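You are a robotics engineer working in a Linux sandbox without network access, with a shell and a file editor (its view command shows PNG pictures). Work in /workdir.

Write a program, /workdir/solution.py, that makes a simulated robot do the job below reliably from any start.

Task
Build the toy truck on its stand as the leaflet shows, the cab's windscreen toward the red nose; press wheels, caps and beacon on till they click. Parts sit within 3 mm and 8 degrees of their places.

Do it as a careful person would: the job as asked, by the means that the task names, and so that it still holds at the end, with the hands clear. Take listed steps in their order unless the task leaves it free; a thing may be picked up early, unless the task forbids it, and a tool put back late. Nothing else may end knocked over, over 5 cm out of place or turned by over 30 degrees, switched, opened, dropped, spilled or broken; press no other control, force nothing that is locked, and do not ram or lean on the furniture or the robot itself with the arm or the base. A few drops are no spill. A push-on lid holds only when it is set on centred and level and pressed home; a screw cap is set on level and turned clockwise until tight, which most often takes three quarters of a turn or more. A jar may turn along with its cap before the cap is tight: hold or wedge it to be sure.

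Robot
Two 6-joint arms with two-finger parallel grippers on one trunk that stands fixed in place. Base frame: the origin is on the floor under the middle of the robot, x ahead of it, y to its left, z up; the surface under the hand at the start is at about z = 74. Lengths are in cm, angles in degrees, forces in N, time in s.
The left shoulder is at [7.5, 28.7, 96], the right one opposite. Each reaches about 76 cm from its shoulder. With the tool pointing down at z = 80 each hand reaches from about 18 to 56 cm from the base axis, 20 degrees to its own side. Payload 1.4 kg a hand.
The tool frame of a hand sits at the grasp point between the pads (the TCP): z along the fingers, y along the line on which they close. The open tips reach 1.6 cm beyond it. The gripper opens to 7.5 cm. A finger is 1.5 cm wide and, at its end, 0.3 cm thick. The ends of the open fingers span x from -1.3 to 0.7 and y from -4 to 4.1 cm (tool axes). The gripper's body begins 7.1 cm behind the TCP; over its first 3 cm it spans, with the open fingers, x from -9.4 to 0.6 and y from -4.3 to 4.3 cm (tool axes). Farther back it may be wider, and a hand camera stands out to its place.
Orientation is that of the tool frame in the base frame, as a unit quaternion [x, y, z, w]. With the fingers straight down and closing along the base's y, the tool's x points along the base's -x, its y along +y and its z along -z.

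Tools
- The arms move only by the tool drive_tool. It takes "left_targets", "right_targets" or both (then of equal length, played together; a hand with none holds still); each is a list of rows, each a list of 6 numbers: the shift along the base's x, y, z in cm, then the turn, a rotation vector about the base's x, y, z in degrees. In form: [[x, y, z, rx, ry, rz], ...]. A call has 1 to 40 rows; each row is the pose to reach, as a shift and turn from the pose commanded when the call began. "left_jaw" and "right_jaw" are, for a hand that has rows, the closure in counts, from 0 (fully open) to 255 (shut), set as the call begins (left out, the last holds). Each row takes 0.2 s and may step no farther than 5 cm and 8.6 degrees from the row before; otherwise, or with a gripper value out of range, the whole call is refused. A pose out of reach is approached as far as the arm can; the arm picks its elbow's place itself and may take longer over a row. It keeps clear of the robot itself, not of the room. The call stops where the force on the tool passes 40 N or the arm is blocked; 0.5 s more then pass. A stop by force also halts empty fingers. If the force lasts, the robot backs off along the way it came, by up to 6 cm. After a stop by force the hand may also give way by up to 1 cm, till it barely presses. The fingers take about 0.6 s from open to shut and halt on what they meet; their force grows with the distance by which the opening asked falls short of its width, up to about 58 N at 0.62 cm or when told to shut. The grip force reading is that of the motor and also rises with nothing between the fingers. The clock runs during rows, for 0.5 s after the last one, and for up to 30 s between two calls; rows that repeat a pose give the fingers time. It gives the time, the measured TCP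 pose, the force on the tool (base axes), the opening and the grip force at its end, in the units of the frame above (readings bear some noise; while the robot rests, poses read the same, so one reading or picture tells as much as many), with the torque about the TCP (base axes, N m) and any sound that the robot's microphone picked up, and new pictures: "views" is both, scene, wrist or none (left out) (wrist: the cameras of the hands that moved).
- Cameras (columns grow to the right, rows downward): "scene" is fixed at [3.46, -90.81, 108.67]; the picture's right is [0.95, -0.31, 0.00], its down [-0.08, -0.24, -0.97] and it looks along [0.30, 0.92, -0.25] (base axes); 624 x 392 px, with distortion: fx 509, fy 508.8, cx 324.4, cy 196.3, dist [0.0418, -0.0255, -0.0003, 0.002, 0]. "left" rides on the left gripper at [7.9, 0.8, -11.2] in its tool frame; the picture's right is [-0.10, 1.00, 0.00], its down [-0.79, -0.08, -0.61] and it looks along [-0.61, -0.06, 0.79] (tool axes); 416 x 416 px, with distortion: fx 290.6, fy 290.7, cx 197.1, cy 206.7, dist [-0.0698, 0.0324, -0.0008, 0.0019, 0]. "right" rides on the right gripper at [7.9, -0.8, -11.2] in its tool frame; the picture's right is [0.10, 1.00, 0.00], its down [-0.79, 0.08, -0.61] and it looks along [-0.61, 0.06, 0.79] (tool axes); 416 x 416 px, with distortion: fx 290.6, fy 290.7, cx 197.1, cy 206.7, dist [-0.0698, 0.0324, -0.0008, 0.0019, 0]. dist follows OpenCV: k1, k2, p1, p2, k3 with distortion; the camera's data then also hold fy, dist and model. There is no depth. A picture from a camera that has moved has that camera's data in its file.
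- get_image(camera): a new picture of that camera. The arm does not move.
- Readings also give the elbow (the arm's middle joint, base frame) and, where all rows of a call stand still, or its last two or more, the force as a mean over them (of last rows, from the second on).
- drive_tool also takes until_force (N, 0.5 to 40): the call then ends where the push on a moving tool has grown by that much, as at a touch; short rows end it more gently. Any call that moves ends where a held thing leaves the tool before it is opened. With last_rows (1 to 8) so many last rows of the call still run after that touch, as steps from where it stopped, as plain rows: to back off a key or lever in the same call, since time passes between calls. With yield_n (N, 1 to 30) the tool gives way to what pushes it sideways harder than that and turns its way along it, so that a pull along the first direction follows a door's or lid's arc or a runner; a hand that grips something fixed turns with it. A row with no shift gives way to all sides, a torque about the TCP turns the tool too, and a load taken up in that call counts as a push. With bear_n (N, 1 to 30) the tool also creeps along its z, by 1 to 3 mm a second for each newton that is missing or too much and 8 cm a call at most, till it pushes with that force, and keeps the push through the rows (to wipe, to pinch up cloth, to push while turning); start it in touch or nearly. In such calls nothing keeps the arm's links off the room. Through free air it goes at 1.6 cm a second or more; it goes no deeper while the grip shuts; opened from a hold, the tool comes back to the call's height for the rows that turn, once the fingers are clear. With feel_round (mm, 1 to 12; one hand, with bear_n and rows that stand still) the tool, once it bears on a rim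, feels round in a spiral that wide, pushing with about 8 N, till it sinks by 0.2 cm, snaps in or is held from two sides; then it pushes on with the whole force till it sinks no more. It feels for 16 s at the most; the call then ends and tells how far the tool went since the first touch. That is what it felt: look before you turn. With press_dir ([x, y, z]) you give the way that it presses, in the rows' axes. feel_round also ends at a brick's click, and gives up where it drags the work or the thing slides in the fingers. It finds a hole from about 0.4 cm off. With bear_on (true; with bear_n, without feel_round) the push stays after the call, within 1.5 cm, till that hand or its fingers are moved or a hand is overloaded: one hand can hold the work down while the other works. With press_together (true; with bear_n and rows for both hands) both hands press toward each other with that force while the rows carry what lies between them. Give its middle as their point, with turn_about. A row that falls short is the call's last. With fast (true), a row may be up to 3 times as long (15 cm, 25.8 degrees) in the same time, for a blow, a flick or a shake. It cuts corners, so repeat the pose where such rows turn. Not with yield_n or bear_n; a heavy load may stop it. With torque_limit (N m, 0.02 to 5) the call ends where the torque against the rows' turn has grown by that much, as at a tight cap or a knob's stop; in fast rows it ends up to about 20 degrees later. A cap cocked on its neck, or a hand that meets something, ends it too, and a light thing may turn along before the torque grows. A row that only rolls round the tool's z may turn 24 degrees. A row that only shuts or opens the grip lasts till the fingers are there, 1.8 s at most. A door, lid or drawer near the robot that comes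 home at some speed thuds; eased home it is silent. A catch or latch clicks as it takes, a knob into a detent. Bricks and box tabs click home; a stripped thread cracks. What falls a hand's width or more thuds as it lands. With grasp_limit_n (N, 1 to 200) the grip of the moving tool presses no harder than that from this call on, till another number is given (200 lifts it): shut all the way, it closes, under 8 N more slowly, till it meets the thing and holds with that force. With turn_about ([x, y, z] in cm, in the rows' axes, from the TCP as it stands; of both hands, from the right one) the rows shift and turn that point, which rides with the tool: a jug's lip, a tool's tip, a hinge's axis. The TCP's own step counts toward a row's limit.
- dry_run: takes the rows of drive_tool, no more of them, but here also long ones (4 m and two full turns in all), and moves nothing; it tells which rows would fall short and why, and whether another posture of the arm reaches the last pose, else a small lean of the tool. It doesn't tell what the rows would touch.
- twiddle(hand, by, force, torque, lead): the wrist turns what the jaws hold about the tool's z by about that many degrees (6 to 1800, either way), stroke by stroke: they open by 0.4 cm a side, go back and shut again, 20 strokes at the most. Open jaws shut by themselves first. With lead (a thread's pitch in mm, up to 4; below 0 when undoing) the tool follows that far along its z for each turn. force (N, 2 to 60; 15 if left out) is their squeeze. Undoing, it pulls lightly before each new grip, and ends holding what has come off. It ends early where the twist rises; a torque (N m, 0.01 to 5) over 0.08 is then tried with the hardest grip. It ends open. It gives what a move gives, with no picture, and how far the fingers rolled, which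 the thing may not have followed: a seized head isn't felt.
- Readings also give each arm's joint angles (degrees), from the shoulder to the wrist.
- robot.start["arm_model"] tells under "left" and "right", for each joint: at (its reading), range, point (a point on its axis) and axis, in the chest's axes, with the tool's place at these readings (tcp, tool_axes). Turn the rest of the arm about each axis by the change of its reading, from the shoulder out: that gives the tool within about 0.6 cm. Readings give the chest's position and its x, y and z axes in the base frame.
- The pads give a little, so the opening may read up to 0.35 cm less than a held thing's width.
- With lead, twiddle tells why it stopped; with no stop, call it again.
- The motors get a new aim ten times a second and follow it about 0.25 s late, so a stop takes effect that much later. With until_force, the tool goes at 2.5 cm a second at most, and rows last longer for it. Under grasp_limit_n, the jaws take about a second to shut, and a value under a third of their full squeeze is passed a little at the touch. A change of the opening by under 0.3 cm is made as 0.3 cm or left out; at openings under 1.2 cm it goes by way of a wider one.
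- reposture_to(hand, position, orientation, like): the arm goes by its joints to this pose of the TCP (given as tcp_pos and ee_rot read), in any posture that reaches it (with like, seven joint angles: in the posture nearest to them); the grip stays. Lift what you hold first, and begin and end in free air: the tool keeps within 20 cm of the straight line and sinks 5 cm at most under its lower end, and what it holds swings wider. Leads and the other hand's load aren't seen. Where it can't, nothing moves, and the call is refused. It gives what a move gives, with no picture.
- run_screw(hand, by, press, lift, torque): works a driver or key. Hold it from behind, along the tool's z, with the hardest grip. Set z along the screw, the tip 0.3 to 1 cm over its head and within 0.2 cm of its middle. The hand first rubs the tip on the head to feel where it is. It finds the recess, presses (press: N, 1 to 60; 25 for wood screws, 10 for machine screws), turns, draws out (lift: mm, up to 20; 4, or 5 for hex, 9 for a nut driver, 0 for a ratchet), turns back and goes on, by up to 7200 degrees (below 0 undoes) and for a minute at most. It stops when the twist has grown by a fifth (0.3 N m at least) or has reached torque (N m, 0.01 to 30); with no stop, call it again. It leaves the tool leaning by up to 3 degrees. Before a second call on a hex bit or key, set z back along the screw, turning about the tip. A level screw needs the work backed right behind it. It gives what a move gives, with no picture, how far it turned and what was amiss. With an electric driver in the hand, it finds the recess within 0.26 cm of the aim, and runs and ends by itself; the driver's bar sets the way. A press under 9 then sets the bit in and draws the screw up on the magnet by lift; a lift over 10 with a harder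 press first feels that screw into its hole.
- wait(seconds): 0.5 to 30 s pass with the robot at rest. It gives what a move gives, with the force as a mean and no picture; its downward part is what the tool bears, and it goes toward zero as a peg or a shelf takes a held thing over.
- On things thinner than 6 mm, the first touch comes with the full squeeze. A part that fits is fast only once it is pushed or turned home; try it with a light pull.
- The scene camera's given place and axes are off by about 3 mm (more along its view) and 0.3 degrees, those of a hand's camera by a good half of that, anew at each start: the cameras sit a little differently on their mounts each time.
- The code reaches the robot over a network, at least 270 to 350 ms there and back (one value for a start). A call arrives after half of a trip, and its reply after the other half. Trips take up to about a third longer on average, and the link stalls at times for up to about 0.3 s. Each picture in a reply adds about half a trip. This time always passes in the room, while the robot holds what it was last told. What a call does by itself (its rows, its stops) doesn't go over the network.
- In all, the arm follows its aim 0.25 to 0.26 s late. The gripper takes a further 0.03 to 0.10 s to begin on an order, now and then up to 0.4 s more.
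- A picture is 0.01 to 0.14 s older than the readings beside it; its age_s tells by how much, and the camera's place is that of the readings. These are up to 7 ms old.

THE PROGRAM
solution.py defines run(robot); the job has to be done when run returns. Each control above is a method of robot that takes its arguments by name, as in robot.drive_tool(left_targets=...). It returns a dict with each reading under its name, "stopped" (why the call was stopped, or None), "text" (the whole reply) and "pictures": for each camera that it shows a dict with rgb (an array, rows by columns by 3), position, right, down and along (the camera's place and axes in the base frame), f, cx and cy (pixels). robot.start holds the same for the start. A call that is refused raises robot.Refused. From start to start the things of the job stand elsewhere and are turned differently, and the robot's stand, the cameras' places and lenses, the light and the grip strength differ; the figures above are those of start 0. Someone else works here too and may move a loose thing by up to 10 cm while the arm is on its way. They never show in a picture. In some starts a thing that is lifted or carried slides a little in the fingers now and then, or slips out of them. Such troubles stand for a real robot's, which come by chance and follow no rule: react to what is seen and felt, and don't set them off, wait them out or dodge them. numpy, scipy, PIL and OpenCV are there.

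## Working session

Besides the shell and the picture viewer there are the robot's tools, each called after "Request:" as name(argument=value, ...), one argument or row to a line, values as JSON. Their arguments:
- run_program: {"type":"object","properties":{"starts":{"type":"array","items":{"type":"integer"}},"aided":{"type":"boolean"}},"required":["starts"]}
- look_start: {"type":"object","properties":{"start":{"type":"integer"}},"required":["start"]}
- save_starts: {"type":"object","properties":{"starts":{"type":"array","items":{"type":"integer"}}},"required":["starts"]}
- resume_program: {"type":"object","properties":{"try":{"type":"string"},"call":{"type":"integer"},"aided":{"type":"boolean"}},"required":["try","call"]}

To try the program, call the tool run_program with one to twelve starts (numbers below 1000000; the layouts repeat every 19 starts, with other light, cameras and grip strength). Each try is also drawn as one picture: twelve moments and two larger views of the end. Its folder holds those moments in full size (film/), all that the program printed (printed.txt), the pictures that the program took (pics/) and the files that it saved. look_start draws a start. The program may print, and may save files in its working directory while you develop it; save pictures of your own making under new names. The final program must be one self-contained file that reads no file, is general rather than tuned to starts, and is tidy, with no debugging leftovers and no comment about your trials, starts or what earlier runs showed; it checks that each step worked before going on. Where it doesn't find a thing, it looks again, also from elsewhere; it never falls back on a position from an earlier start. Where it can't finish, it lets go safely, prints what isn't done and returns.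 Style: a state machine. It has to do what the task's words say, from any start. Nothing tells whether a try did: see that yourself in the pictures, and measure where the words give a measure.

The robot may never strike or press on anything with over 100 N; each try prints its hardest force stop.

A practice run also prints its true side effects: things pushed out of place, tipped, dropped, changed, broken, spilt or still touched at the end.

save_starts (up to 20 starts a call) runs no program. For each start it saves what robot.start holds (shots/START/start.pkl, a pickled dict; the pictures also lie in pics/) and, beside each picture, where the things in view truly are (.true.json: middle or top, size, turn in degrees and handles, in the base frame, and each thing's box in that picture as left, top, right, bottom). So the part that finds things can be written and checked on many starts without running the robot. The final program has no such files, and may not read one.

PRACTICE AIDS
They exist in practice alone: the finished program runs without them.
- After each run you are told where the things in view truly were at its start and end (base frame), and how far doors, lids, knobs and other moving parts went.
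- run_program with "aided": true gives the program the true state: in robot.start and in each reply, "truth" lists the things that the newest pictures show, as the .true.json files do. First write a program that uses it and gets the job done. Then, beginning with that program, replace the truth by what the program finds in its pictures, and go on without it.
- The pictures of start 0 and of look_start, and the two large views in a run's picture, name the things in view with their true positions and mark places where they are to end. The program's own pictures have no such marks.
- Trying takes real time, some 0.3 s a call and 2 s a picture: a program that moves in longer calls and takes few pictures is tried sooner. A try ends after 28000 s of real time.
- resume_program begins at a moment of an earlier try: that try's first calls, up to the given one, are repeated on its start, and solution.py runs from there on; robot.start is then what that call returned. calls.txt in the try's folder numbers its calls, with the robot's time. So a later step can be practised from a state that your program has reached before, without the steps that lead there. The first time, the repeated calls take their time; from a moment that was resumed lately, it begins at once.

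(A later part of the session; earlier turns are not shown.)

```bash
cd /workdir; cat src/i_hand.py; cat src/h_room.py
```

```text
# ---------------------------------------------------------------- moving a hand

class Setback(Exception):
    """A step did not work; the job looks again and tries anew."""


class Hand:
    """Moves one arm by the corrected kinematics, and takes its pictures into the scene."""

    LAG = np.r_[[0.35] * 3, [1.2 * DEG] * 3]
    FRICTION = np.array([0.04, 0.3, 0.28, 0.28, 0.1, 0.15]) * DEG
    STIFFNESS = np.array([7, 7.5, 6, 0.25, 0.22, 0.18]) / DEG

    def __init__(self, robot, scene, name):
        self.robot, self.scene, self.name, self.side = robot, scene, name, SIDES[name]
        self.command = read_pose(robot.start, name)
        self.reading, self.view = robot.start, None
        self.load, self.lead = None, np.zeros(6)

    def __repr__(self):
        return self.name

    @property
    def joints(self):
        return self.scene.belief.joints[self.name]

    @property
    def tool(self):
        return self.scene.frame(self.name)

    @property
    def opening(self):
        return self.scene.openings[self.name]

    @property
    def grip(self):
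        """The held thing's pose in the tool frame."""
        return self.scene.belief.values[self.load]

    def joints_for(self, tools):
        return self.scene.belief.joints_for(self.name, tools)

    @property
    def clicked(self):
        return 'click' in self.reading['text']

    def play(self, aims, look=False, opening=None, rest=1, touching=False, **options):
        """Plays poses of the tool, as the motors read them, as rows. Tells whether all were reached."""
        aims = list(aims)
        while True:
            rows = []
            while aims and len(rows) < 36 - rest and (not rows or np.linalg.norm(rows[-1][3:]) < 150):
                aim = aims.pop(0)
                rows.append(twist_between(self.command, aim) / [1, 1, 1, DEG, DEG, DEG])
            rows = [row.round(3).tolist() for row in rows + rows[-1:] * (0 if aims else rest)]
            arguments = {self.name + '_targets': rows, 'views': 'wrist' if look and not aims else 'none', **options}
            if opening is not None:
                arguments[self.name + '_jaw'] = int(np.clip(round(255 * (1 - opening / 7.6)), 0, 255))
            self.take(self.robot.drive_tool(**arguments))
            reached = not self.reading['stopped'] and 'out of reach' not in self.reading['text']
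            read = read_pose(self.reading, self.name)
            lag = twist_between(read, aim) * reached
            self.command = twisted(read, lag if touching else np.clip(lag, -self.LAG, self.LAG))
            if not reached or not aims:
                return reached

    def drive(self, path, *arguments, **options):
        """Goes along a path of joint readings."""
        return self.play(arm_chain(self.side, np.array(path))[2], *arguments, **options)

    def take_slack(self, direction):
        """Sets the lead that the joints need against their friction while the tool goes this way."""
        tool = self.tool
        change = self.joints_for(tool) - self.joints_for(shifted(tool, -0.7 * direction))
        self.lead = np.clip(np.nan_to_num(change) / 2, -self.FRICTION, self.FRICTION)

    def approach(self, tool, direction, run=0.7, sway=0.0, **options):
        """Comes to a pose with a run-up, so that friction holds each joint back as it did the last time."""
        run_up = sway * unit(np.cross(tool[:3, 3] - SHOULDER * [1, self.side, 1], EZ)) - run * direction
        path = self.reachable([shifted(tool, share * run_up) for share in (1, 0.6, 0.3, 0)])
        path = np.concatenate([self.line(shifted(tool, run_up)), path])
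        if not self.drive(path + self.lead, touching=True, **options):
            raise Setback('the %s hand was held up' % self.name)
        self.lead = np.clip(self.lead + 0.8 * (path[-1] - self.joints), -2 * DEG, 2 * DEG)

    def advance(self, tool, step=0.3, **options):
        """Goes on in the way of the last approach; what it meets is pushed only by the give of the joints."""
        return self.drive(self.line(tool, step) + self.lead, touching=True, **options)

    def give(self, joints, point, force):
        """How far the joints give when the hand pushes with this force (N) at a point in the tool frame."""
        points, axes, tool = arm_chain(self.side, joints)
        return np.cross(axes, apply(tool, point) - points) @ force / 100 / self.STIFFNESS

    def push(self, tool, point, force):
        """Holds a pose while the force builds up, and then lets the force go again. Tells whether it clicked."""
        joints = self.reachable([tool])[0]
        shares = np.r_[np.linspace(0, 1, 9), 1, 1, np.linspace(1, 0, 6)][:, None]
        self.drive(joints + self.lead + shares * self.give(joints, point, force), touching=True)
        return self.clicked

    def take(self, reading):
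        self.reading = reading
        self.scene.read(reading)
        if self.name in reading['pictures']:
            self.view = self.scene.observe(self.name, reading['pictures'][self.name])

    def look(self):
        self.view = self.scene.observe(self.name, self.robot.get_image(camera=self.name)['pictures'][self.name])
        return self.view

    def sees(self, thing):
        """Whether the last picture showed the thing where it is believed to be."""
        return thing in self.view.fits and self.view.fits[thing].taken

    def jaws(self, opening, look=False):
        self.play([self.command], look, opening, rest=2, touching=True)

    def park(self):
        if np.abs(self.joints - REST_JOINTS).max() > 3 * DEG:
            self.travel(REST_JOINTS)

    def room(self, without=()):
        return Room(self.scene, self.name, without)

    def route(self, joints, opening=None, room=None):
        load = (self.load.shape, self.grip) if self.load else None
        return (room or self.room()).route(self.joints, joints, max(self.opening, opening or 0), load)

    def reach(self, tool, **options):
        self.travel(self.reachable([tool])[0], **options)

    def travel(self, joints, look=False, opening=None, path=None):
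        """Goes to these joint readings by a clear way."""
        path = self.route(joints, opening) if path is None else path
        if path is None:
            raise Setback('no clear way for the %s hand' % self.name)
        if not self.drive(path, look, opening, rest=2 if look else 0):
            raise Setback('the %s hand was held up on its way' % self.name)

    def reachable(self, tools):
        path = self.joints_for(np.array(tools))
        if joint_room(path).min() < -3 * DEG:
            raise Setback('the %s hand cannot reach that far' % self.name)
        return path

    def line(self, tool, step=1.5):
        """Joint readings along the straight way to a tool pose."""
        start = self.tool
        change = twist_between(start, tool)
        count = int(np.ceil(max(np.linalg.norm(change[:3]) / step, np.linalg.norm(change[3:]) / (5 * DEG), 1e-6)))
        return self.reachable([twisted(start, change * (k + 1) / count) for k in range(count)])

    def rise(self, height=3.5, **options):
        """Lifts the hand straight up, as far as it reaches."""
        path = self.joints_for(np.array([shifted(self.tool, up * EZ) for up in np.arange(0.35, height + 0.1, 0.7)]))
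        return self.drive([self.joints, *path[joint_room(path) > -3 * DEG]], **options)

    def viewpoints(self, target, distance, steepness=None, azimuth=None, aside=21 * DEG):
        """Joint readings from which the camera sees a point from about this distance, the best first.

        The sight is wished to fall this steeply and to run along this azimuth.
        """
        mount = self.scene.belief.values[self.name, 'camera']
        sight = np.array([-np.sin(aside), 0, np.cos(aside)])
        yaws, tilts, rolls = (grid.ravel() * DEG for grid in np.meshgrid(np.arange(-180, 180, 15), np.arange(-40, 51, 10),
                                                                        (-25, 0, 25)))
        rotations = axis_turns(2, yaws) @ axis_turns(0, rolls) @ axis_turns(1, -tilts) @ DOWN
        sights = rotations @ sight
        tools = np.tile(np.eye(4), (len(rotations), 1, 1))
        tools[:, :3, :3], tools[:, :3, 3] = rotations, target - distance * sights - rotations @ mount[:3, 3]
        joints = self.joints_for(tools)
        costs = 0.25 * np.linalg.norm(joints - self.joints, axis=1) + 0.3 * np.abs(rolls)
        if steepness is not None:
            costs += 2 * np.abs(np.arcsin(-sights[:, 2]) - steepness)
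        if azimuth is not None:
            costs += np.abs((np.arctan2(sights[:, 1], sights[:, 0]) - azimuth + np.pi) % (2 * np.pi) - np.pi)
        fine = joint_room(joints) > 4 * DEG
        return [(joints[index], tools[index]) for index in np.argsort(costs) if fine[index]]

    def look_at(self, target, distance, steepness=None, azimuth=None, margin=1.4):
        """Takes the camera to a place from which it sees a point, and gives the view, or None."""
        room, tried = self.room(), 0
        load = (self.load.shape, self.grip) if self.load else None
        for reach in (distance, distance + 4, distance + 9):
            for joints, tool in self.viewpoints(target, reach, steepness, azimuth):
                if room.in_view(tool, target) and room.arm_fits(joints) and room.hand_gap(tool, self.opening, load) > margin:
                    path, tried = self.route(joints, room=room), tried + 1
                    if path is not None:
                        self.travel(joints, look=True, path=path)
                        return self.view
                    if tried > 5:
                        return None
        return None

# ---------------------------------------------------------------- keeping clear

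DOWN = np.diag([-1.0, 1.0, -1.0])
OPEN = 7.5
CRUISE = MAT_LEVEL + 5.5
REST_JOINTS = np.array([0, 0, 95, 75, 90, 0]) * DEG
DECK_RESTS = Shape([box(-7, 7, -2, 2, -1.4, -0.45, 'any')], step=0.5)


def arm_balls(side, joints):
    """Balls (x, y, z, radius) that cover an arm from its shoulder to its fingertips."""
    points, _, tool = arm_chain(side, joints)
    knee = points[2] + (points[3] - points[2]) * 0.2
    stretches = [(points[1], points[2], 5.0, 6), (knee, points[3], 5.0, 6), (points[3], points[4], 4.0, 3)]
    balls = [np.c_[np.linspace(a, b, count), np.full(count, radius)] for a, b, radius, count in stretches]
    hand = np.array([[-4.4, 0, -13, 3.5], [-4.4, 0, -8, 5], [-6.5, 3.5, -6.5, 3.3], [-6.5, -3.5, -6.5, 3.3],
                     [-1.5, 3.5, -6, 3.3], [-1.5, -3.5, -6, 3.3], [-1.2, 2, -1.5, 3], [-1.2, -2, -1.5, 3],
                     [3, 0, -13, 2], [8.5, 0, -12.3, 2.8]])
    return np.concatenate(balls + [np.c_[apply(tool, hand[:, :3]), hand[:, 3]]])


def ball_gap(some, others):
    return (np.linalg.norm(some[:, None, :3] - others[:, :3], axis=2) - some[:, 3:] - others[:, 3]).min()


class Room:
    """What one hand must keep clear of, as things now lie; alone, with the other arm taken to be at rest."""

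    FAR = 1.5

    def __init__(self, scene, hand, without=(), alone=False):
        self.scene, self.hand, self.side = scene, hand, SIDES[hand]
        self.items = [(PLATFORM, np.eye(4))]
        self.walls = list(self.items)
        for thing in scene.things:
            if thing not in without and scene.holder(thing) != hand:
                self.items.append((thing.shape, scene.frame(thing)))
        if scene.deck_rests is not None:
            self.items.append((DECK_RESTS, scene.frame(scene.chassis) @ scene.deck_rests))
        if scene.leaflet:
            self.walls.append((LEAFLET.shape, scene.frame(scene.leaflet)))
        elif scene.chassis:
            self.walls += [(LEAFLET.shape, scene.frame(scene.chassis) @ pose((x, 13, -3))) for x in (-8, 8)]
            self.items += self.walls[1:]
        self.backs = [inverse(frame) for _, frame in self.items]
        self.middles = np.array([apply(frame, shape.middle) for shape, frame in self.items])
        self.radii = np.array([shape.radius for shape, _ in self.items])
        self.cloud = np.concatenate([apply(frame, shape.cloud) for shape, frame in self.items])
        other = 'left' if hand == 'right' else 'right'
        self.other_arm = arm_balls(-self.side, REST_JOINTS if alone else scene.belief.joints[other])

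    def gap(self, shape, frame, floor=True):
        """The distance, up to FAR, between a shape at this pose and all things, the table among them."""
        points = apply(frame, shape.cloud)
        gap = min(self.FAR, points[:, 2].min() - TABLE_LEVEL) if floor else self.FAR
        near = np.linalg.norm(self.middles - apply(frame, shape.middle), axis=1) < self.radii + shape.radius + gap
        for index in np.flatnonzero(near):
            other = self.items[index][0]
            local = other.near(apply(self.backs[index], points), gap)
            if len(local):
                gap = min(gap, other.distance(local).min())
            if gap < 0:
                return gap
        local = shape.near(apply(inverse(frame), self.cloud), gap)
        return min(gap, shape.distance(local).min()) if len(local) else gap

    def arm_fits(self, joints, apart=2.0):
        """Whether the arm's links are clear of the table, the leaflet, the robot and the other arm."""
        balls = arm_balls(self.side, joints)
        links = balls[6:15]
        if (links[:, 2] - links[:, 3]).min() < MAT_LEVEL + 3:
            return False
        if any((shape.distance(apply(inverse(frame), links[:, :3])) < links[:, 3]).any() for shape, frame in self.walls):
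            return False
        mount = [[*(SHOULDER * [1, self.side, 1] + up * EZ), 6.5] for up in (-8, -4, 0, 3)]
        return ball_gap(balls, self.other_arm) > apart and ball_gap(balls[15:], np.r_[mount, balls[:5]]) > apart / 2

    def in_view(self, tool, point):
        """Whether neither the robot nor the leaflet stands between the hand's camera and a point."""
        eye = apply(tool, self.scene.mounts[self.hand][:3, 3])
        return not any(shape.hides(apply(inverse(frame), eye), apply(inverse(frame), [point]), 0.7, 3)[0]
                       for shape, frame in self.walls)

    def hand_gap(self, tool, opening, load=None):
        """The least distance of the hand, and of a load (shape, pose in the tool), from all things."""
        gap = self.gap(hand_shape(self.side, round(opening, 1)), tool)
        return min(gap, self.gap(load[0], tool @ load[1])) if load and gap > 0 else gap

    def lowest(self, tool, opening, load):
        points = apply(tool, hand_shape(self.side, round(opening, 1)).corners)
        return min(points[:, 2].min(), apply(tool @ load[1], load[0].corners)[:, 2].min() if load else np.inf)

    def route(self, start, end, opening, load=None, margin=1.0):
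        """Joint readings that lead from start to end clear of everything, or None.

        Far from both ends the way runs higher than any part that may lie unseen on the mat.
        """
        belief = self.scene.belief
        ends = belief.tool_at(self.hand, np.array([start, end]))
        slack = np.array([min(self.hand_gap(tool, opening, load), margin) - 0.15 for tool in ends])
        lows = np.array([self.lowest(tool, opening, load) for tool in ends])

        def leg(a, b):
            path = between(self.side, a, b, 1.5, 5 * DEG)
            tools = belief.tool_at(self.hand, path)
            for index in np.argsort(np.arange(len(path)) % 4):
                away = tools[index, :3, 3] - ends[:, :3, 3]
                needed = min(margin, *(slack + 0.1 * np.linalg.norm(away, axis=1)))
                height = min(CRUISE - 1, *(lows - 0.7 + 0.6 * np.linalg.norm(away[:, :2], axis=1)))
                if (self.lowest(tools[index], opening, load) < height or not self.arm_fits(path[index], 0.5)
                        or self.hand_gap(tools[index], opening, load) < needed):
                    return False
            return True

        def raised(index, extra):
            """Stops straight above one end, drawn in toward the shoulder if the arm is too short."""
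            tool, height = ends[index], max(CRUISE - lows[index], 0) + extra
            inward = unit((SHOULDER * [1, self.side, 1] - tool[:3, 3]) * [1, 1, 0])
            for pull in (0, 0.3, 0.6, 1.0) if height > 0.1 else ():
                joints = belief.joints_for(self.hand, shifted(tool, height * (EZ + pull * inward)))
                if joint_room(joints) > 0:
                    return [joints]
            return []

        def detours():
            yield []
            for low, high in ((0, 0), (3, 0), (0, 3), (3, 3), (7, 3), (3, 7), (7, 7), (12, 12)):
                yield raised(0, low) + raised(1, high)
            for height in (3, 8, 14):
                yield raised(0, height) + [REST_JOINTS] + raised(1, height)
            chance = np.random.default_rng(0)
            for _ in range(25):
                via = (start + end) / 2 + chance.normal(size=6) * [0.4, 0.3, 0.4, 0.4, 0.4, 0.6] - [0, 0.3, 0, 0, 0, 0]
                if joint_room(via) > 0:
                    yield raised(0, 4) + [via] + raised(1, 4)

        for detour in detours():
            stops = [start] + detour + [end]
            if all(leg(a, b) for a, b in zip(stops, stops[1:])):
                return np.concatenate([between(self.side, a, b, 4.0, 7.5 * DEG) for a, b in zip(stops, stops[1:])])
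        return None


class Relief:
    """The height of everything in a room over a grid on the floor."""

    CELL, CORNER, SIZE = 0.2, np.array([0.0, -75.0]), np.array([475, 750])

    def __init__(self, room):
        self.heights = np.full(self.SIZE, TABLE_LEVEL, np.float32)
        for shape, frame in room.items:
            for solid in shape.solids:
                corners = apply(frame, solid.corners)
                low, high = self.cells(corners.min(axis=0) - 0.3), self.cells(corners.max(axis=0) + 0.3) + 1
                window = slice(low[0], high[0]), slice(low[1], high[1])
                x, y = self.CORNER[:, None, None] + self.CELL * np.mgrid[window]
                self.heights[window] = np.maximum(self.heights[window], solid.top(frame, x, y, 0.05))

    def cells(self, points):
        return np.clip((points[..., :2] - self.CORNER) / self.CELL + 0.5, 0, self.SIZE - 1).astype(int)

    def above(self, points):
        """How high each point is over what lies under it."""
        cells = self.cells(points)
        return points[..., 2] - self.heights[cells[..., 0], cells[..., 1]]


def between(side, start, end, shift, angle):
    """Even steps of the joints from start to end, in none of which the tool goes farther than this."""
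    tools = arm_chain(side, np.linspace(start, end, 9))[2]
    shifts = np.linalg.norm(np.diff(tools[:, :3, 3], axis=0), axis=1)
    angles = np.arccos(np.clip(((tools[1:, :3, :3] * tools[:-1, :3, :3]).sum(axis=(1, 2)) - 1) / 2, -1, 1))
    count = int(np.ceil(8 * max(shifts.max() / shift, angles.max() / angle, 1e-6)))
    return np.linspace(start, end, count + 1)[1:]
```

```bash
cd /workdir; cat src/j_plan.py; cat src/c_parts.py
```

```text
# ---------------------------------------------------------------- choosing grasps

class Grasps:
    """The ways to take one kind of part, as poses of the tool in the part's frame.

    A pinch is the axis that the fingers close on, the part's width along it, the middle and half size
    of the face or line that the fingers can touch, the spots on it to aim at, and a cost.
    """

    def __init__(self, kind, pinches):
        self.shape, self.fitting = kind.shape, {}
        rows = []
        for axis, width, middle, half, aims, cost in pinches:
            grid = np.stack(np.meshgrid(*(np.linspace(-h, h, 1 + int(12 * h)) for h in half)), axis=-1).reshape(-1, 3)
            for sense, angle in product((1,) if kind.spun else (1, -1), np.arange(0, 360, 5) * DEG):
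                rotation = axes_from(sense * axis, turn(axis, angle) @ np.roll(axis, 1))
                for aim, bite in product(aims, (-0.2, 0.1, 0.35, 0.65, 1.0, 1.5)):
                    offset = np.array([-0.04 - 0.15 * bite, 0, 1.6 - bite]) - aim @ rotation
                    x, _, z = (grid @ rotation + offset).T
                    held = (x < 0.43) & (z < 1.45) & (x > -0.45 - 0.76 * (1.6 - z))
                    cover = np.hypot(np.ptp(x[held]), np.ptp(z[held])) if held.any() else 0
                    if cover > 0.4 and (bite > 0.3 or not kind.spun or abs(rotation[2, 2]) > 0.5):
                        rows.append((pose(middle - rotation @ offset, rotation), width,
                                     cost + 0.8 * ramp(cover, 1.3, 0.4) + 0.3 * ramp(bite, 1.0, -0.2)))
        self.frames, self.widths, self.costs = (np.array(column) for column in zip(*rows))

    def fits(self, index, side):
        """Whether the hand itself keeps clear of the part in this grasp."""
        if (index, side) not in self.fitting:
            points = apply(inverse(self.frames[index]), self.shape.cloud)
            hand = hand_shape(side, round(self.widths[index] + 0.4, 1))
            self.fitting[index, side] = hand.distance(points).min() > 0.1
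        return self.fitting[index, side]


MIDDLE = np.zeros(3)
PINCHES = {
    MOTOR: [(EX, 6.3, MIDDLE, (0, 0.9, 0.7), [MIDDLE], 0), (EZ, 1.86, 0.5 * EX, (0.9, 1.1, 0), [MIDDLE], 0),
            (EY, 2.2, 0.9 * EX, (1.4, 0, 0.9), [MIDDLE], 0)],
    WHEEL: [(EY, 4.2, MIDDLE, (0, 0, 0.6), [MIDDLE, 0.35 * EZ], 0)],
    SPACER: [(EY, 1.3, MIDDLE, (0, 0, 1.15), [0.45 * EZ, -0.45 * EZ], 0)],
    CAP: [(EY, 1.3, MIDDLE, (0, 0, 0.7), [MIDDLE], 0)],
    BEACON: [(EY, 1.6, MIDDLE, (0, 0, 0.9), [MIDDLE], 0)],
    DECK: [(EY, 5.6, np.array([along, 0, -0.2]), (2, 0, 0.2), [MIDDLE], 0.15 * abs(along)) for along in (0, -4, 4)],
    BATTERY: [(EX, 4.6, MIDDLE, (0, 1.3, 0.8), [0.2 * EZ], 0), (EY, 2.6, MIDDLE, (2, 0, 0.8), [0.2 * EZ], 0)],
    CAB: [(EX, 4.0, MIDDLE, (0, 2, 1.8), [0.3 * EZ], 0), (EY, 4.6, MIDDLE, (1.8, 0, 1.8), [0.3 * EZ], 0)],
}


@lru_cache(maxsize=None)
def grasps_of(kind):
    return Grasps(kind, PINCHES[kind])


@lru_cache(maxsize=200)
def hand_points(side, opening):
    """A few points at the hand's extremes, and more that cover it."""
    shape = hand_shape(side, opening)
    cloud = shape.cloud[shape.cloud[:, 2] > -14]
    cells = np.round(cloud / np.where(cloud[:, 2:] > -1.5, 0.45, 1.6))
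    leans = np.array([[np.sin(angle), across, np.cos(angle)] for angle in (-1.1, -0.3, 0.3, 1.1) for across in (-0.2, 0.2)])
    extremes = shape.corners[np.unique((shape.corners @ leans.T).argmax(axis=0))]
    return extremes, cloud[np.unique(cells, axis=0, return_index=True)[1]]


def lookalikes(kind, frame, spins=24):
    """The poses in which a part takes up the same room; the first has a round part's y axis level."""
    if not kind.spun:
        return [frame @ pose(rotation=turn(EZ, angle * DEG)) for angle in range(0, 360, kind.period)]
    level = np.arctan2(frame[2, 1], frame[2, 0])
    flips = [np.eye(3), turn(EY, np.pi)] if kind.period == 180 else [np.eye(3)]
    return [frame @ pose(rotation=turn(EZ, level + 2 * np.pi * k / spins) @ flip) for flip in flips for k in range(spins)]


class Stand:
    """What each grasp costs one hand at each of some places of a part.

    A place has poses that are alike, and offsets along which the hand comes and goes. The costs
    are first guessed from the relief and put right, when one is wanted, by an exact check.
    """

    def __init__(self, room, relief, kind, places, gape, usable=None):
        self.room, self.grasps, self.gape = room, grasps_of(kind), gape
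        self.offsets = [offsets for _, offsets in places]
        self.frames = np.array([frame for frames, _ in places for frame in frames])
        self.bounds = np.cumsum([0] + [len(frames) for frames, _ in places])
        self.costs = np.full((len(self.frames), len(self.grasps.frames)), np.inf, np.float32)
        self.checked = set()
        downward = self.frames[:, 2, :3] @ self.grasps.frames[:, :3, 2].T < -0.45
        for width in np.unique(self.grasps.widths):
            rows, columns = np.nonzero(downward & (self.grasps.widths == width) & (True if usable is None else usable))
            tools = self.frames[rows] @ self.grasps.frames[columns]
            extremes, cover = hand_points(room.side, self.opening(width))
            keep = self.clearance(relief, tools, extremes) > 0.1
            rows, columns, tools = rows[keep], columns[keep], tools[keep]
            free = joint_room(room.scene.belief.joints_for(room.hand, tools))
            keep = free > 3 * DEG
            rows, columns, tools, free = rows[keep], columns[keep], tools[keep], free[keep]
            gaps = self.clearance(relief, tools, cover)
            self.costs[rows, columns] = (np.where(gaps > 0.1, 1.2 * ramp(gaps, 0.55, 0.1), np.inf) + ramp(free, 16 * DEG, 3 * DEG)
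                                         + 1.5 * (1 + tools[:, 2, 2]) + 2 * np.abs(tools[:, 2, 1]) + self.grasps.costs[columns] / 2)
        self.best = np.minimum.reduceat(self.costs, self.bounds[:-1], axis=0)

    @staticmethod
    def clearance(relief, tools, points):
        return relief.above(points @ tools[:, :3, :3].transpose(0, 2, 1) + tools[:, None, :3, 3]).min(axis=1, initial=9)

    def opening(self, width):
        return round(min(width + self.gape, OPEN), 1)

    def row(self, place, grasp):
        return self.bounds[place] + self.costs[self.bounds[place]:self.bounds[place + 1], grasp].argmin()

    def frame(self, place, grasp):
        return self.frames[self.row(place, grasp)]

    def confirm(self, place, grasp):
        """Checks the best pose for this place and grasp, and tells whether its cost stands."""
        row = self.row(place, grasp)
        if (row, grasp) in self.checked:
            return True
        self.checked.add((row, grasp))
        if not self.grasps.fits(grasp, self.room.side):
            self.costs[:, grasp] = self.best[:, grasp] = np.inf
            return False
        tool, gap = self.frames[row] @ self.grasps.frames[grasp], np.inf
        for offset in self.offsets[place]:
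            joints = self.room.scene.belief.joints_for(self.room.hand, shifted(tool, offset))
            if joint_room(joints) < 1.5 * DEG or not self.room.arm_fits(joints):
                gap = -1
            if gap > 0:
                gap = min(gap, self.room.hand_gap(shifted(tool, offset), self.opening(self.grasps.widths[grasp])))
        extra = 0.6 * ramp(gap, 0.3, 0.05) if gap > 0.05 else np.inf
        self.costs[row, grasp] += extra
        self.best[place, grasp] = self.costs[self.bounds[place]:self.bounds[place + 1], grasp].min()
        return extra < 0.15


class Move:
    """One carry of a part by one hand: to a seat, or else to a rest on the mat."""

    def __init__(self, start, end, place, grasp, cost):
        self.hand, self.cost, self.place = start.room.hand, cost, place
        self.source, self.target = start.frame(0, grasp), end.frame(place, grasp)
        self.grasp, self.width = start.grasps.frames[grasp], start.grasps.widths[grasp]
        self.opening, self.seat = start.opening(self.width), None


class Planner:
    """Finds how to bring a part to one of its seats, by way of a rest on the mat if need be."""

    LIFT = [np.zeros(3), 1.5 * EZ, 3.5 * EZ]
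    REGRASP = 1.5

    def __init__(self, scene, thing, seats, failures=0):
        self.scene, self.thing, self.kind, self.seats = scene, thing, thing.kind, seats
        self.rooms = [Room(scene, hand, [thing], alone=True) for hand in SIDES]
        self.relief = Relief(self.rooms[0])
        self.goals = self.stands([(lookalikes(self.kind, seat.pose(seat.short)), seat.way_in()) for seat in seats], 0.5)
        chance = np.random.default_rng(failures)
        for goal in self.goals:
            goal.costs += min(0.3 * failures, 1.5) * chance.random((len(goal.costs), 1), np.float32)
            goal.costs += min(0.3 * failures, 1.5) * chance.random(goal.costs.shape[1], np.float32)
            goal.best = np.minimum.reduceat(goal.costs, goal.bounds[:-1], axis=0)

    def stands(self, places, gape, usable=None):
        return [Stand(room, self.relief, self.kind, places, gape, usable) for room in self.rooms]

    def spots(self):
        """Free places on the mat, well apart from one another."""
        mat = self.scene.frame(self.scene.mat)
        x, y = np.meshgrid(np.arange(MAT_BOX[0] + 4, MAT_BOX[1] - 3.9, 1.5), np.arange(MAT_BOX[2] + 4, MAT_BOX[3] - 3.9, 1.5))
        points = apply(mat, np.c_[x.ravel(), y.ravel(), np.zeros(x.size)])
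        taken = self.rooms[0].cloud[(self.rooms[0].cloud[:, 2] > MAT_LEVEL + 0.3) & (self.rooms[0].cloud[:, 2] < MAT_LEVEL + 12)]
        free = cKDTree(taken[:, :2]).query(points[:, :2])[0]
        free[self.relief.above(points) < -0.3] = 0
        spots = []
        while len(spots) < 8 and free.max() > self.kind.shape.radius + 1:
            spots.append(points[free.argmax()])
            free[np.linalg.norm(points - spots[-1], axis=1) < 7] = 0
        return spots

    def rests(self):
        """Poses in which the part may be let go on the mat, each with the pose that it settles in."""
        result = []
        for spot in self.spots():
            for rest, height, yaws in self.kind.rests[:3]:
                leans = (0, -15, 15) if self.kind is MOTOR and abs(rest[2, 2]) < 0.5 else (0,)
                for yaw in yaws:
                    spins = 2 if len(yaws) > 1 else 24
                    settled = lookalikes(self.kind, pose(spot + height * EZ, turn(EZ, yaw) @ rest), spins)
                    for lean in leans:
                        rotation = turn(EZ, yaw) @ rest @ turn(EX, lean * DEG)
                        clear = 0.08 - (self.kind.shape.corners @ rotation[2]).min()
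                        result.append((lookalikes(self.kind, pose(spot + clear * EZ, rotation), spins), settled, abs(lean) / 50))
        return result

    @staticmethod
    def cheapest(starts, ends, onward=0.0, limit=400):
        """The best move from a start to an end that is clear of everything, or None."""
        for _ in range(limit):
            totals = np.array([start.best + end.best + np.reshape(onward, (-1, 1)) for start, end in zip(starts, ends)])
            arm, place, grasp = np.unravel_index(totals.argmin(), totals.shape)
            if not np.isfinite(totals[arm, place, grasp]):
                return None
            if starts[arm].confirm(0, grasp) and ends[arm].confirm(place, grasp):
                return Move(starts[arm], ends[arm], place, grasp, totals[arm, place, grasp])
        return None

    def plan(self):
        """The next move for the part, or None."""
        here = [(lookalikes(self.kind, self.scene.frame(self.thing)), self.LIFT)]
        for gape in (1.2, 0.6):
            starts = self.stands(here, gape)
            direct = self.cheapest(starts, self.goals)
            if direct:
                direct.seat = self.seats[direct.place]
            moves = [direct] if direct and direct.cost < 3 else [direct, self.by_rest(starts)]
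            if any(moves):
                return min(filter(None, moves), key=lambda move: move.cost)
        return None

    def by_rest(self, starts):
        """The best move to a rest from which a seat can be served; failing that, to any rest in the open."""
        rests = self.rests()
        takes = np.isfinite([start.best[0] for start in starts]).any(axis=0)
        gives = np.isfinite([goal.best.min(axis=0) for goal in self.goals]).any(axis=0)
        if not rests or not takes.any():
            return None
        downs = self.stands([(frames, self.LIFT) for frames, _, _ in rests], 0.8, takes)
        ups = self.stands([(frames, self.LIFT) for _, frames, _ in rests], 1.2, gives)
        here = self.scene.frame(self.thing)[:3, 3]
        toll = self.REGRASP + np.array([cost + 0.01 * np.linalg.norm(frames[0][:3, 3] - here) for frames, _, cost in rests])
        for _ in range(300):
            seconds = np.array([up.best + goal.best.min(axis=0) for up, goal in zip(ups, self.goals)])
            move = self.cheapest(starts, downs, toll + seconds.min(axis=(0, 2)))
            if move is None:
                break
            arm, grasp = np.unravel_index(seconds[:, move.place].argmin(), seconds[:, move.place].shape)
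            if self.goals[arm].confirm(self.goals[arm].best[:, grasp].argmin(), grasp) and ups[arm].confirm(move.place, grasp):
                return move
        return self.cheapest(starts, downs, toll + 10)


class Seat:
    """The place of a part on the thing in another seat. The part goes in along -z of its base.

    These are distances from home: it meets the mouth at stroke, is first pushed toward probe, is known
    to be in below entered, and may be let go at short.
    """

    WAYS = {CHASSIS: (0, 0, 0, 0), MOTOR: (0.6, -0.15, 0.3, 0), WHEEL: (0.92, -0.4, 0.42, 0.2), SPACER: (3.5, 2.7, 3.0, 0.3),
            DECK: (1.2, 0.4, 0.7, 0.2), CAP: (0.8, 0.05, 0.5, 0.2), BATTERY: (0.5, -0.15, 0.25, 0),
            CAB: (0.5, -0.15, 0.25, 0), BEACON: (0.75, 0.0, 0.47, 0.2)}

    def __init__(self, scene, kind, base, frame):
        self.scene, self.kind, self.base, self.frame = scene, kind, base, frame
        self.stroke, self.probe, self.entered, self.short = self.WAYS[kind]
        self.push_fit = kind in HOLLOW
        self.thing, self.done = None, False

    @property
    def inward(self):
        return -self.scene.frame(self.base.thing)[:3, 2]

    def pose(self, short=0.0):
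        return shifted(self.scene.frame(self.base.thing) @ self.frame, -short * self.inward)

    def way_in(self):
        mouth = -(self.stroke - self.short + 1.0) * self.inward
        return [np.zeros(3), mouth, mouth + 1.5 * EZ]

    def holds(self, frame):
        """Whether a part at this pose is in the seat, if not yet pressed home."""
        home = self.pose()
        offset = frame[:3, 3] - home[:3, 3]
        short = -offset @ self.inward
        if self.kind.spun:
            tilt = np.arcsin(min(np.linalg.norm(np.cross(frame[:3, 2], home[:3, 2])), 1))
        else:
            tilt = min(np.linalg.norm(twist_between(alike, home)[3:]) for alike in lookalikes(self.kind, frame))
        loose = self.push_fit and not self.done
        return (np.linalg.norm(offset + short * self.inward) < (0.4 if loose else 0.27) and short < (0.65 if loose else 0.22)
                and tilt < (15 if loose else 9 if self.kind.spun else 5) * DEG)


def leaflet_steps(scene):
    """The seats on the truck, step by step as the leaflet has them."""
    stand = Seat(scene, CHASSIS, None, None)
    stand.thing = scene.chassis
    motors = [Seat(scene, MOTOR, stand, pose((4.15 * sx, 2.65 * sy, 1.1), axes_from(-sx * sy * EZ, sy * EY)))
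              for sx, sy in CORNERS]
    wheels = [Seat(scene, WHEEL, motor, pose((AXLE_X, 0, 2.11))) for motor in motors]
    spacers = [Seat(scene, SPACER, stand, pose((POST_X * sx, POST_Y * sy, 1.15))) for sx, sy in CORNERS]
    deck = Seat(scene, DECK, stand, pose((0, 0, 2.7)))
    caps = [Seat(scene, CAP, stand, pose((POST_X * sx, POST_Y * sy, 3.4))) for sx, sy in CORNERS]
    battery = Seat(scene, BATTERY, deck, pose((-3.6, 0, 0.8)))
    cab = Seat(scene, CAB, deck, pose((4.6, 0, 1.8)))
    beacon = Seat(scene, BEACON, cab, pose((0, 0, 2.7)))
    return [motors, wheels, spacers, [deck], caps, [battery], [cab], [beacon]]


FINGERTIPS = np.array([-0.04, 0, 1.6])


def squeezing_poses(seat):
    """Poses of the tool, with costs, from which its fingers press a wheel and its motor together."""
    motor = seat.scene.frame(seat.base.thing)
    for sense, lean in product((1, -1), np.arange(-60, 61, 5) * DEG):
        rotation = axes_from(sense * motor[:3, 2], -EZ) @ turn(EY, lean)
        tips = apply(motor, (AXLE_X, 0, 1.1)) + (0.3 - 0.4 * abs(lean)) * rotation[:, 2]
        yield pose(tips - rotation @ FINGERTIPS, rotation), abs(lean)


def pressing_poses(seat):
    """Poses of the tool, with costs, in which its shut fingertips rest on top of a part."""
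    top = apply(seat.pose(seat.short), (0, 0, seat.kind.shape.half[2]))
    for yaw, lean, roll in product(np.arange(0, 360, 15) * DEG, np.arange(-40, 41, 10) * DEG, np.arange(-30, 31, 10) * DEG):
        rotation = turn(EZ, yaw) @ turn(EX, roll) @ turn(EY, lean) @ DOWN
        corner = FINGERTIPS - np.array([0.6, 0.27, 0]) * np.clip(8 * rotation[2], -1, 1)
        yield pose(top - rotation @ corner, rotation), 0.5 * np.hypot(lean, roll) + 0.1 * np.hypot(*(rotation @ (WRIST_TO_TCP + 5 * EZ))[:2])


def best_pose(scene, poses, opening, without, working):
    """The hand and the pose, out of these, that are clear of everything and cost least."""
    tools, costs = (np.array(column) for column in zip(*poses))
    ranked = []
    for hand in SIDES:
        room = Room(scene, hand, without, alone=True)
        free = np.minimum(*(joint_room(scene.belief.joints_for(hand, tools + pose(up * EZ) - np.eye(4))) for up in (0, 3)))
        totals = costs + ramp(free, 16 * DEG, 0) + 0.3 * (hand != working)
        ranked += [(totals[index], room, tools[index]) for index in np.flatnonzero(free > 0)]
    best = np.inf, None, None
    for total, room, tool in sorted(ranked, key=lambda item: item[0]):
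        if total < best[0] and room.arm_fits(scene.belief.joints_for(room.hand, tool)):
            gap = min(room.hand_gap(shifted(tool, up * EZ), opening) for up in (0, 1.5, 3))
            if gap > 0.03 and total + ramp(gap, 0.4, 0) < best[0]:
                best = total + ramp(gap, 0.4, 0), room.hand, tool
    if not best[1]:
        raise Setback('no room to press the part home')
    return best[1:]

# ---------------------------------------------------------------- the kit

TABLE_LEVEL, MAT_LEVEL, CHASSIS_LEVEL = 74.0, 75.1, 77.1
CORNERS = [(1, 1), (1, -1), (-1, 1), (-1, -1)]
POST_X, POST_Y, POST_HEIGHT = 8.4, 1.9, 3.5
AXLE_X = 2.06
MAT_BOX = (-33.8, 33.8, -19.5, 10.4)
ALONG_X = pose(rotation=axes_from(EZ, EX))
ALONG_Y = pose(rotation=axes_from(EX, EY))


def face(position, normal):
    """A frame on an upright face: x runs level along it, y up and z out."""
    return pose(position, axes_from(EZ, normal))


def chassis_shape():
    """The chassis on its stand: x points to the nose, and the origin is on the plate's top."""
    floor = MAT_LEVEL - CHASSIS_LEVEL
    solids = [box(-9.3, 9.3, -3.9, 3.9, -0.4, 0, 'wood'), box(-10.2, 10.2, -2.15, 2.15, floor, -0.4, 'wood')]
    marks = [patch(rectangle(7.7, 9.3, -1.1, 1.1), 0, 'red', 'any')]
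    for sx, sy in CORNERS:
        solids += fence(sx * 0.7, sx * 7.6, sy * 1.4, sy * 3.9, 0.2, 0.6, 'wood')
        solids.append(cylinder(0.24, 0, POST_HEIGHT, 'wood', sx * POST_X, sy * POST_Y, count=12))
    for side in (1, -1):
        solids += [box(-1.6, 1.6, side * 4.0, side * 4.8, floor, 0, 'wood'),
                   box(side * 9.4, side * 10.2, -1.2, 1.2, -0.4, 0, 'wood')]
        marks.append(patch(rectangle(7.7, 9.3, side * 2.7, side * 3.9), 0, 'red', 'any'))
    return Shape(solids, marks, step=0.25)


def mat_shape():
    """The mat, in the axes of the chassis that stands on it, with the origin on its top."""
    return Shape([], [patch(rectangle(*MAT_BOX), 0, 'mat', 'any')], step=1.0,
                 plain=[box(*MAT_BOX, TABLE_LEVEL - MAT_LEVEL, -0.02, 'wood')])


def leaflet_shape():
    """The leaflet on its easel, in the chassis's axes, with the origin at the middle of its foot."""
    lean = pose(rotation=turn(EX, 60 * DEG))
    outline = rectangle(-22, 22, 0, 30.5)
    return Shape([], [patch(outline, 0, 'white', 'any', lean)], step=1.0,
                 plain=[Solid(outline, -3, -0.02, 'white', frame=lean)])


def motor_shape():
    """x points to the gearbox end and z along the axle."""
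    can = circle(1.0, count=28)
    can[:, 1] = can[:, 1].clip(-0.72, 0.72)
    can = can[np.sort(ConvexHull(can).vertices)]
    solids = [box(-0.55, 3.15, -1.1, 1.1, -0.93, 0.93, 'yellow'),
              Solid(can, -2.75, -0.55, 'grey', smooth=True, frame=ALONG_X),
              Solid(can, -3.15, -2.75, 'black', smooth=True, frame=ALONG_X),
              cylinder(0.44, 0.93, 1.33, 'any', AXLE_X, count=12),
              cylinder(0.26, 1.33, 2.25, 'any', AXLE_X, count=12)]
    return Shape(solids, step=0.15)


def wheel_shape():
    """z points out of the closed face."""
    hole = patch(circle(0.28, count=16), 0, 'any', 'red', pose((0, 0, -0.78), turn(EX, np.pi)))
    return Shape([cylinder(2.1, -0.52, 0.52, 'black', count=48), cylinder(2.03, 0.52, 0.78, 'red', count=48),
                  cylinder(2.03, -0.78, -0.52, 'red', count=48)], [hole], creases=False)


def sleeve_shape(colour, radius, length, hole, through):
    """A spacer, cap or beacon: the hole is at the end toward -z."""
    below = pose((0, 0, -length / 2), turn(EX, np.pi))
    marks = [patch(circle(hole, count=12), 0, 'any', colour, below)]
    if through:
        marks.append(patch(circle(hole, count=12), length / 2, 'any', colour))
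    return Shape([cylinder(radius, -length / 2, length / 2, colour)], marks, step=0.12)


def cab_shape():
    """x points out of the windscreen, and the origin is in the middle of the box."""
    marks = [patch(rectangle(-1.9, 1.9, 0.1, 1.55), 0, 'any', 'orange', face((2.0, 0, 0), EX))]
    for side in (1, -1):
        marks.append(patch(rectangle(-side * 0.1, -side * 1.6, 0.2, 1.4), 0, 'any', 'orange',
                           face((0, side * 2.3, 0), side * EY)))
    return Shape([box(-2.0, 2.0, -2.3, 2.3, -1.8, 1.8, 'orange'), cylinder(0.24, 1.8, 2.55, 'any', count=12)], marks)


def battery_shape():
    return Shape([box(low, high, -1.3, 1.3, -0.8, 0.8, colour)
                  for low, high, colour in ((-2.3, -0.73, 'black'), (-0.73, 0.73, 'white'), (0.73, 2.3, 'black'))])


def deck_shape():
    """x points to the cab's frame, and the origin is on the plate's top."""
    solids = ([box(-9.3, 9.3, -2.8, 2.8, -0.4, 0, 'white')] + fence(2.3, 6.9, -2.6, 2.6, 0.2, 0.5, 'orange')
              + fence(-6.2, -1.0, -1.6, 1.6, 0.2, 0.5, 'wood'))
    marks = [patch(circle(0.28, sx * POST_X, sy * POST_Y, 12), 0, 'any', 'white') for sx, sy in CORNERS]
    return Shape(solids, marks, step=0.25)


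class Kind:
    """A sort of part: its shape, the colour it is found by, and the ways it can rest on a level."""

    def __init__(self, name, count, shape, colour, rests, sizes=None, anchor=(0, 0, 0), spun=False, period=360):
        self.name, self.count, self.shape, self.colour = name, count, shape, colour
        self.sizes, self.anchor, self.spun, self.period = sizes, np.array(anchor, float), spun, period
        self.rests = []
        for rotation in rests:
            upright = spun and abs(rotation[2, 2]) > 0.99
            yaws = [0.0] if upright else np.arange(0, period, 20) * DEG
            self.rests.append((rotation, -(shape.corners @ rotation[2]).min(), yaws))

    def __repr__(self):
        return self.name

    def apart(self, frame, other):
        """How far two poses are from taking up the same room."""
        if self.spun:
            return (np.linalg.norm(frame[:3, 3] - other[:3, 3])
                    + self.shape.radius * np.linalg.norm(np.cross(frame[:3, 2], other[:3, 2])))
        twists = [twist_between(frame @ flat_pose(0, 0, 0, angle * DEG), other) for angle in range(0, 360, self.period)]
        return min(np.linalg.norm(twist[:3]) + self.shape.radius * np.linalg.norm(twist[3:]) / 2 for twist in twists)


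def rolled(*degrees):
    return [turn(EX, angle * DEG) for angle in degrees]


def pitched(*degrees):
    return [turn(EY, angle * DEG) for angle in degrees]


CHASSIS = Kind('chassis', 1, chassis_shape(), 'wood', [])
MAT = Kind('mat', 1, mat_shape(), 'mat', [])
LEAFLET = Kind('leaflet', 1, leaflet_shape(), 'white', [])
DECK = Kind('deck', 1, deck_shape(), 'orange', rolled(0), (1.5, 16), anchor=(4.6, 0, 0.3))
MOTOR = Kind('motor', 4, motor_shape(), 'yellow', rolled(0, 90, -90, 140, -140) + pitched(90, -90), (2, 22), anchor=(1.3, 0, 0))
WHEEL = Kind('wheel', 4, wheel_shape(), 'red', rolled(0, 90), (2, 26), spun=True)
SPACER = Kind('spacer', 4, sleeve_shape('blue', 0.65, 2.3, 0.27, True), 'blue', rolled(0, 90), (0.6, 6), spun=True, period=180)
CAP = Kind('cap', 4, sleeve_shape('white', 0.65, 1.4, 0.25, False), 'bright', rolled(0, 90), (0.5, 4.5), spun=True)
BEACON = Kind('beacon', 1, sleeve_shape('green', 0.8, 1.8, 0.25, False), 'green', rolled(0, 90), (0.8, 7), spun=True)
CAB = Kind('cab', 1, cab_shape(), 'orange', rolled(0, 90, -90) + pitched(90, -90), (7, 45))
BATTERY = Kind('battery', 1, battery_shape(), 'bright', rolled(0, 90), (1.5, 9), period=180)
LOOSE_KINDS = [DECK, MOTOR, WHEEL, CAB, SPACER, BEACON, CAP, BATTERY]
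HOLLOW = [WHEEL, CAP, BEACON]

# ---------------------------------------------------------------- the robot's own parts

PLATFORM = Shape([], plain=[box(-30, 16.8, -45, 45, 79, 86.3, 'black'), box(-12, 8, -9, 9, 79, 170, 'black')])
FINGER_OUTLINES = [([(0.56, 1.6), (-0.64, 1.6), (-2.78, -1.2), (0.6, -1.2)], 0.27, 0.75),
                   ([(0.6, -1.2), (-2.9, -1.2), (-6.2, -4.0), (0.6, -4.0)], 0.75, 1.75),
                   ([(0.6, -4.0), (-6.2, -4.0), (-9.4, -5.1), (-9.4, -7.1), (0.6, -7.1)], 2.4, 2.4)]


def finger_solids(side, opening):
    """The sections of one finger in the tool frame, from its tip back."""
    frame = pose((0, side * (opening / 2 + 0.03), 0), np.column_stack([EX, -side * EZ, side * EY]))
    solids = []
    for outline, thin, thick in FINGER_OUTLINES:
        outline = np.array(outline)[::-side]
        heights = np.interp(outline[:, 1], [outline[:, 1].min(), outline[:, 1].max()], [thick, thin])
        solids.append(Solid(outline * [1, -side], 0, heights, 'black', frame=frame))
    return solids


@lru_cache(maxsize=200)
def finger_shape(opening):
    """Both fingers and the gripper's body, as the hand's own camera sees them."""
    left, right = finger_solids(1, opening), finger_solids(-1, opening)
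    return Shape([left[0], right[0]], plain=left[1:] + right[1:] + [box(-9.4, 0.8, -6.4, 6.4, -10, -5.6, 'black')],
                 creases=False)


@lru_cache(maxsize=200)
def hand_shape(side, opening):
    """The room that a hand takes up, with its wrist and camera, and with some to spare far from the tips."""
    camera = pose((7.9, 0.78 * side, -11.3), axes_from([-0.79, -0.08 * side, -0.61], [-0.61, -0.06 * side, 0.79]))
    reach = opening / 2 + 2.7
    body = [box(-9.7, 0.8, -reach, reach, -7.1, -4.9, 'black'), box(-9.4, 0.8, -5.0, 5.0, -8.6, -7.1, 'black'),
            box(-9.0, -1.0, -3.4, 3.4, -11.4, -8.6, 'black'), cylinder(3.2, -19.5, -11.4, 'black', -4.4, count=8),
            box(-2.0, 8.0, -1.2, 1.2, -13.0, -11.4, 'black'), box(-1.3, 1.3, -1.3, 1.3, -2.5, 0.3, 'black', frame=camera)]
    return Shape(finger_solids(1, opening) + finger_solids(-1, opening) + body, step=0.45)
```

```bash
cd /workdir; for s in 3 18; do echo == $s; grep -E '  I |move|SETBACK|relocate|@' runs/014_start$s/notes.txt | tail -50 | cut -c1-260; done
```

```text
== 3
  I   adv #103 off [-0.04  0.09  0.09] ang [0.1 0.3 0.1] F [-1.  0.  1.] w 5.49 
release @103 deck left
  I in #103 off [-0.04  0.09  0.09] ang [0.1 0.3 0.1] F [-1.  0.  1.] w 5.49 
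check @105 deck left
  I sits deck #105 off [-0.02  0.06  0.02] ang [ 0.5  0.4 -0. ] F [ 1.  1. -1.] w 6.09 
choose @105 deck left
study @105 cap left
plan @107 cap right
  move cap right w 1.3 cost 1.1 z [-0.01  0.   -1.  ] [-0. -0. -1.] from [ 35.4 -13.2  75.7] to [39.2 -6.1 80.7] seat
pick @107 cap right
  I jaws #111 1.17 
  relocate cap False
bring @112 cap right
  relocate cap False
insert @113 cap right
  relocate cap False
  relocate cap False
  relocate cap False
  I mouth cap #116 off [0.02 0.08 1.17] ang 0.2 F [0. 0. 1.] w 1.17 
  I   adv #117 off [-0.02 -0.08  0.04] ang 0.4 F [1. 0. 1.] w 1.17 
release @117 cap right
  I in #117 off [-0.02 -0.08  0.04] ang 0.4 F [1. 0. 1.] w 1.17 
check @119 cap right
  relocate cap False
  I sits cap #121 off [ 0.03 -0.08  0.16] ang 1.6 F [-0.  0.  1.] w 1.87 
press @121 cap right
  I push #126 False [ -0.  -0. -18.] [-0.02  0.   -0.05] heard: snap
  I push #127 False [ -0.  -0. -30.] [-0.06  0.01 -0.04] 
  SETBACK @128 press: the cap did not click
recover @128 cap right
choose @128 cap right
check @128 cap right
  relocate cap False
  I sits cap #130 off [ 0.01 -0.14  0.14] ang 2.5 F [ 2. -2. -1.] w 0.00 
press @130 cap right
  I push #135 False [ -0.  -0. -18.] [-0.11  0.03 -0.05] 
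  I push #136 False [ -0.  -0. -30.] [-0.07 -0.01 -0.05] 
  SETBACK @137 press: the cap did not click
recover @137 cap right
choose @137 cap right
check @137 cap right
  relocate cap False
  I sits cap #139 off [ 0.07 -0.18  0.11] ang 6.1 F [-2.  3.  0.] w 0.00 
press @139 cap right
  I push #144 False [ -0.  -0. -18.] [ 0.    0.05 -0.04] 
  I push #145 False [ -0.  -0. -30.] [-0.03  0.05 -0.05] 
  SETBACK @146 press: the cap did not click
recover @146 cap right
choose @146 cap right
finish @146 cap right
== 18
  I mouth deck #95 off [ 0.09 -0.05  1.47] ang [0.2 0.2 0.1] F [-0.  0.  0.] w 5.50 
  I   adv #96 off [-0.16  0.    0.33] ang [-0.3  0.   0.2] F [-2.  3. -0.] w 5.50 
  I   adv #97 off [-0.18  0.01  0.2 ] ang [-0.2  0.1  0.4] F [0. 1. 1.] w 5.50 
release @97 deck right
  I in #97 off [-0.18  0.01  0.2 ] ang [-0.2  0.1  0.4] F [0. 1. 1.] w 5.50 
check @99 deck right
  I sits deck #99 off [0.02 0.02 0.06] ang [ 0.1 -0.3  0.2] F [-3.  4. -0.] w 6.09 
choose @99 deck right
study @99 cap right
plan @100 cap right
  move cap right w 1.3 cost 1.1 z [ 0.01  0.   -1.  ] [-0. -0. -1.] from [ 25.2 -29.1  75.7] to [ 46.6 -17.8  80.7] seat
pick @100 cap right
  I jaws #104 1.19 
  relocate cap True
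bring @105 cap right
  relocate cap False
insert @106 cap right
  relocate cap False
  I mouth cap #108 off [0.03 0.04 1.02] ang 0.5 F [-0.  1.  1.] w 1.19 
  I   adv #109 off [-0.18  0.07  0.12] ang 0.3 F [-2.  1.  1.] w 1.19 
release @109 cap right
  I in #109 off [-0.18  0.07  0.12] ang 0.3 F [-2.  1.  1.] w 1.19 
check @111 cap right
  relocate cap False
  I sits cap #113 off [-0.06  0.09  0.22] ang 1.7 F [0. 0. 0.] w 1.87 
press @113 cap right
  I push #118 False [ -0.  -0. -18.] [ 0.01  0.06 -0.04] heard: snap
  I push #119 False [ -0.  -0. -30.] [0.06 0.11 0.02] 
  SETBACK @120 press: the cap did not click
recover @120 cap right
choose @120 cap right
check @120 cap right
  relocate cap False
  I sits cap #122 off [-0.04  0.07  0.15] ang 1.7 F [-1.  3.  0.] w 0.00 
press @122 cap right
  I push #127 False [ -0.  -0. -18.] [-0.04  0.06 -0.08] 
  I push #128 False [ -0.  -0. -30.] [-0.03  0.07 -0.07] 
  SETBACK @129 press: the cap did not click
recover @129 cap right
choose @129 cap right
check @129 cap right
  relocate cap False
  I sits cap #131 off [-0.05  0.04  0.13] ang 2.2 F [-1.  1.  0.] w 0.00 
press @131 cap right
  I push #136 False [ -0.  -0. -18.] [-0.05  0.18 -0.04] 
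  I push #137 False [ -0.  -0. -30.] [-0.04  0.17 -0.06] 
  SETBACK @138 press: the cap did not click
recover @138 cap right
choose @138 cap right
finish @138 cap right
```

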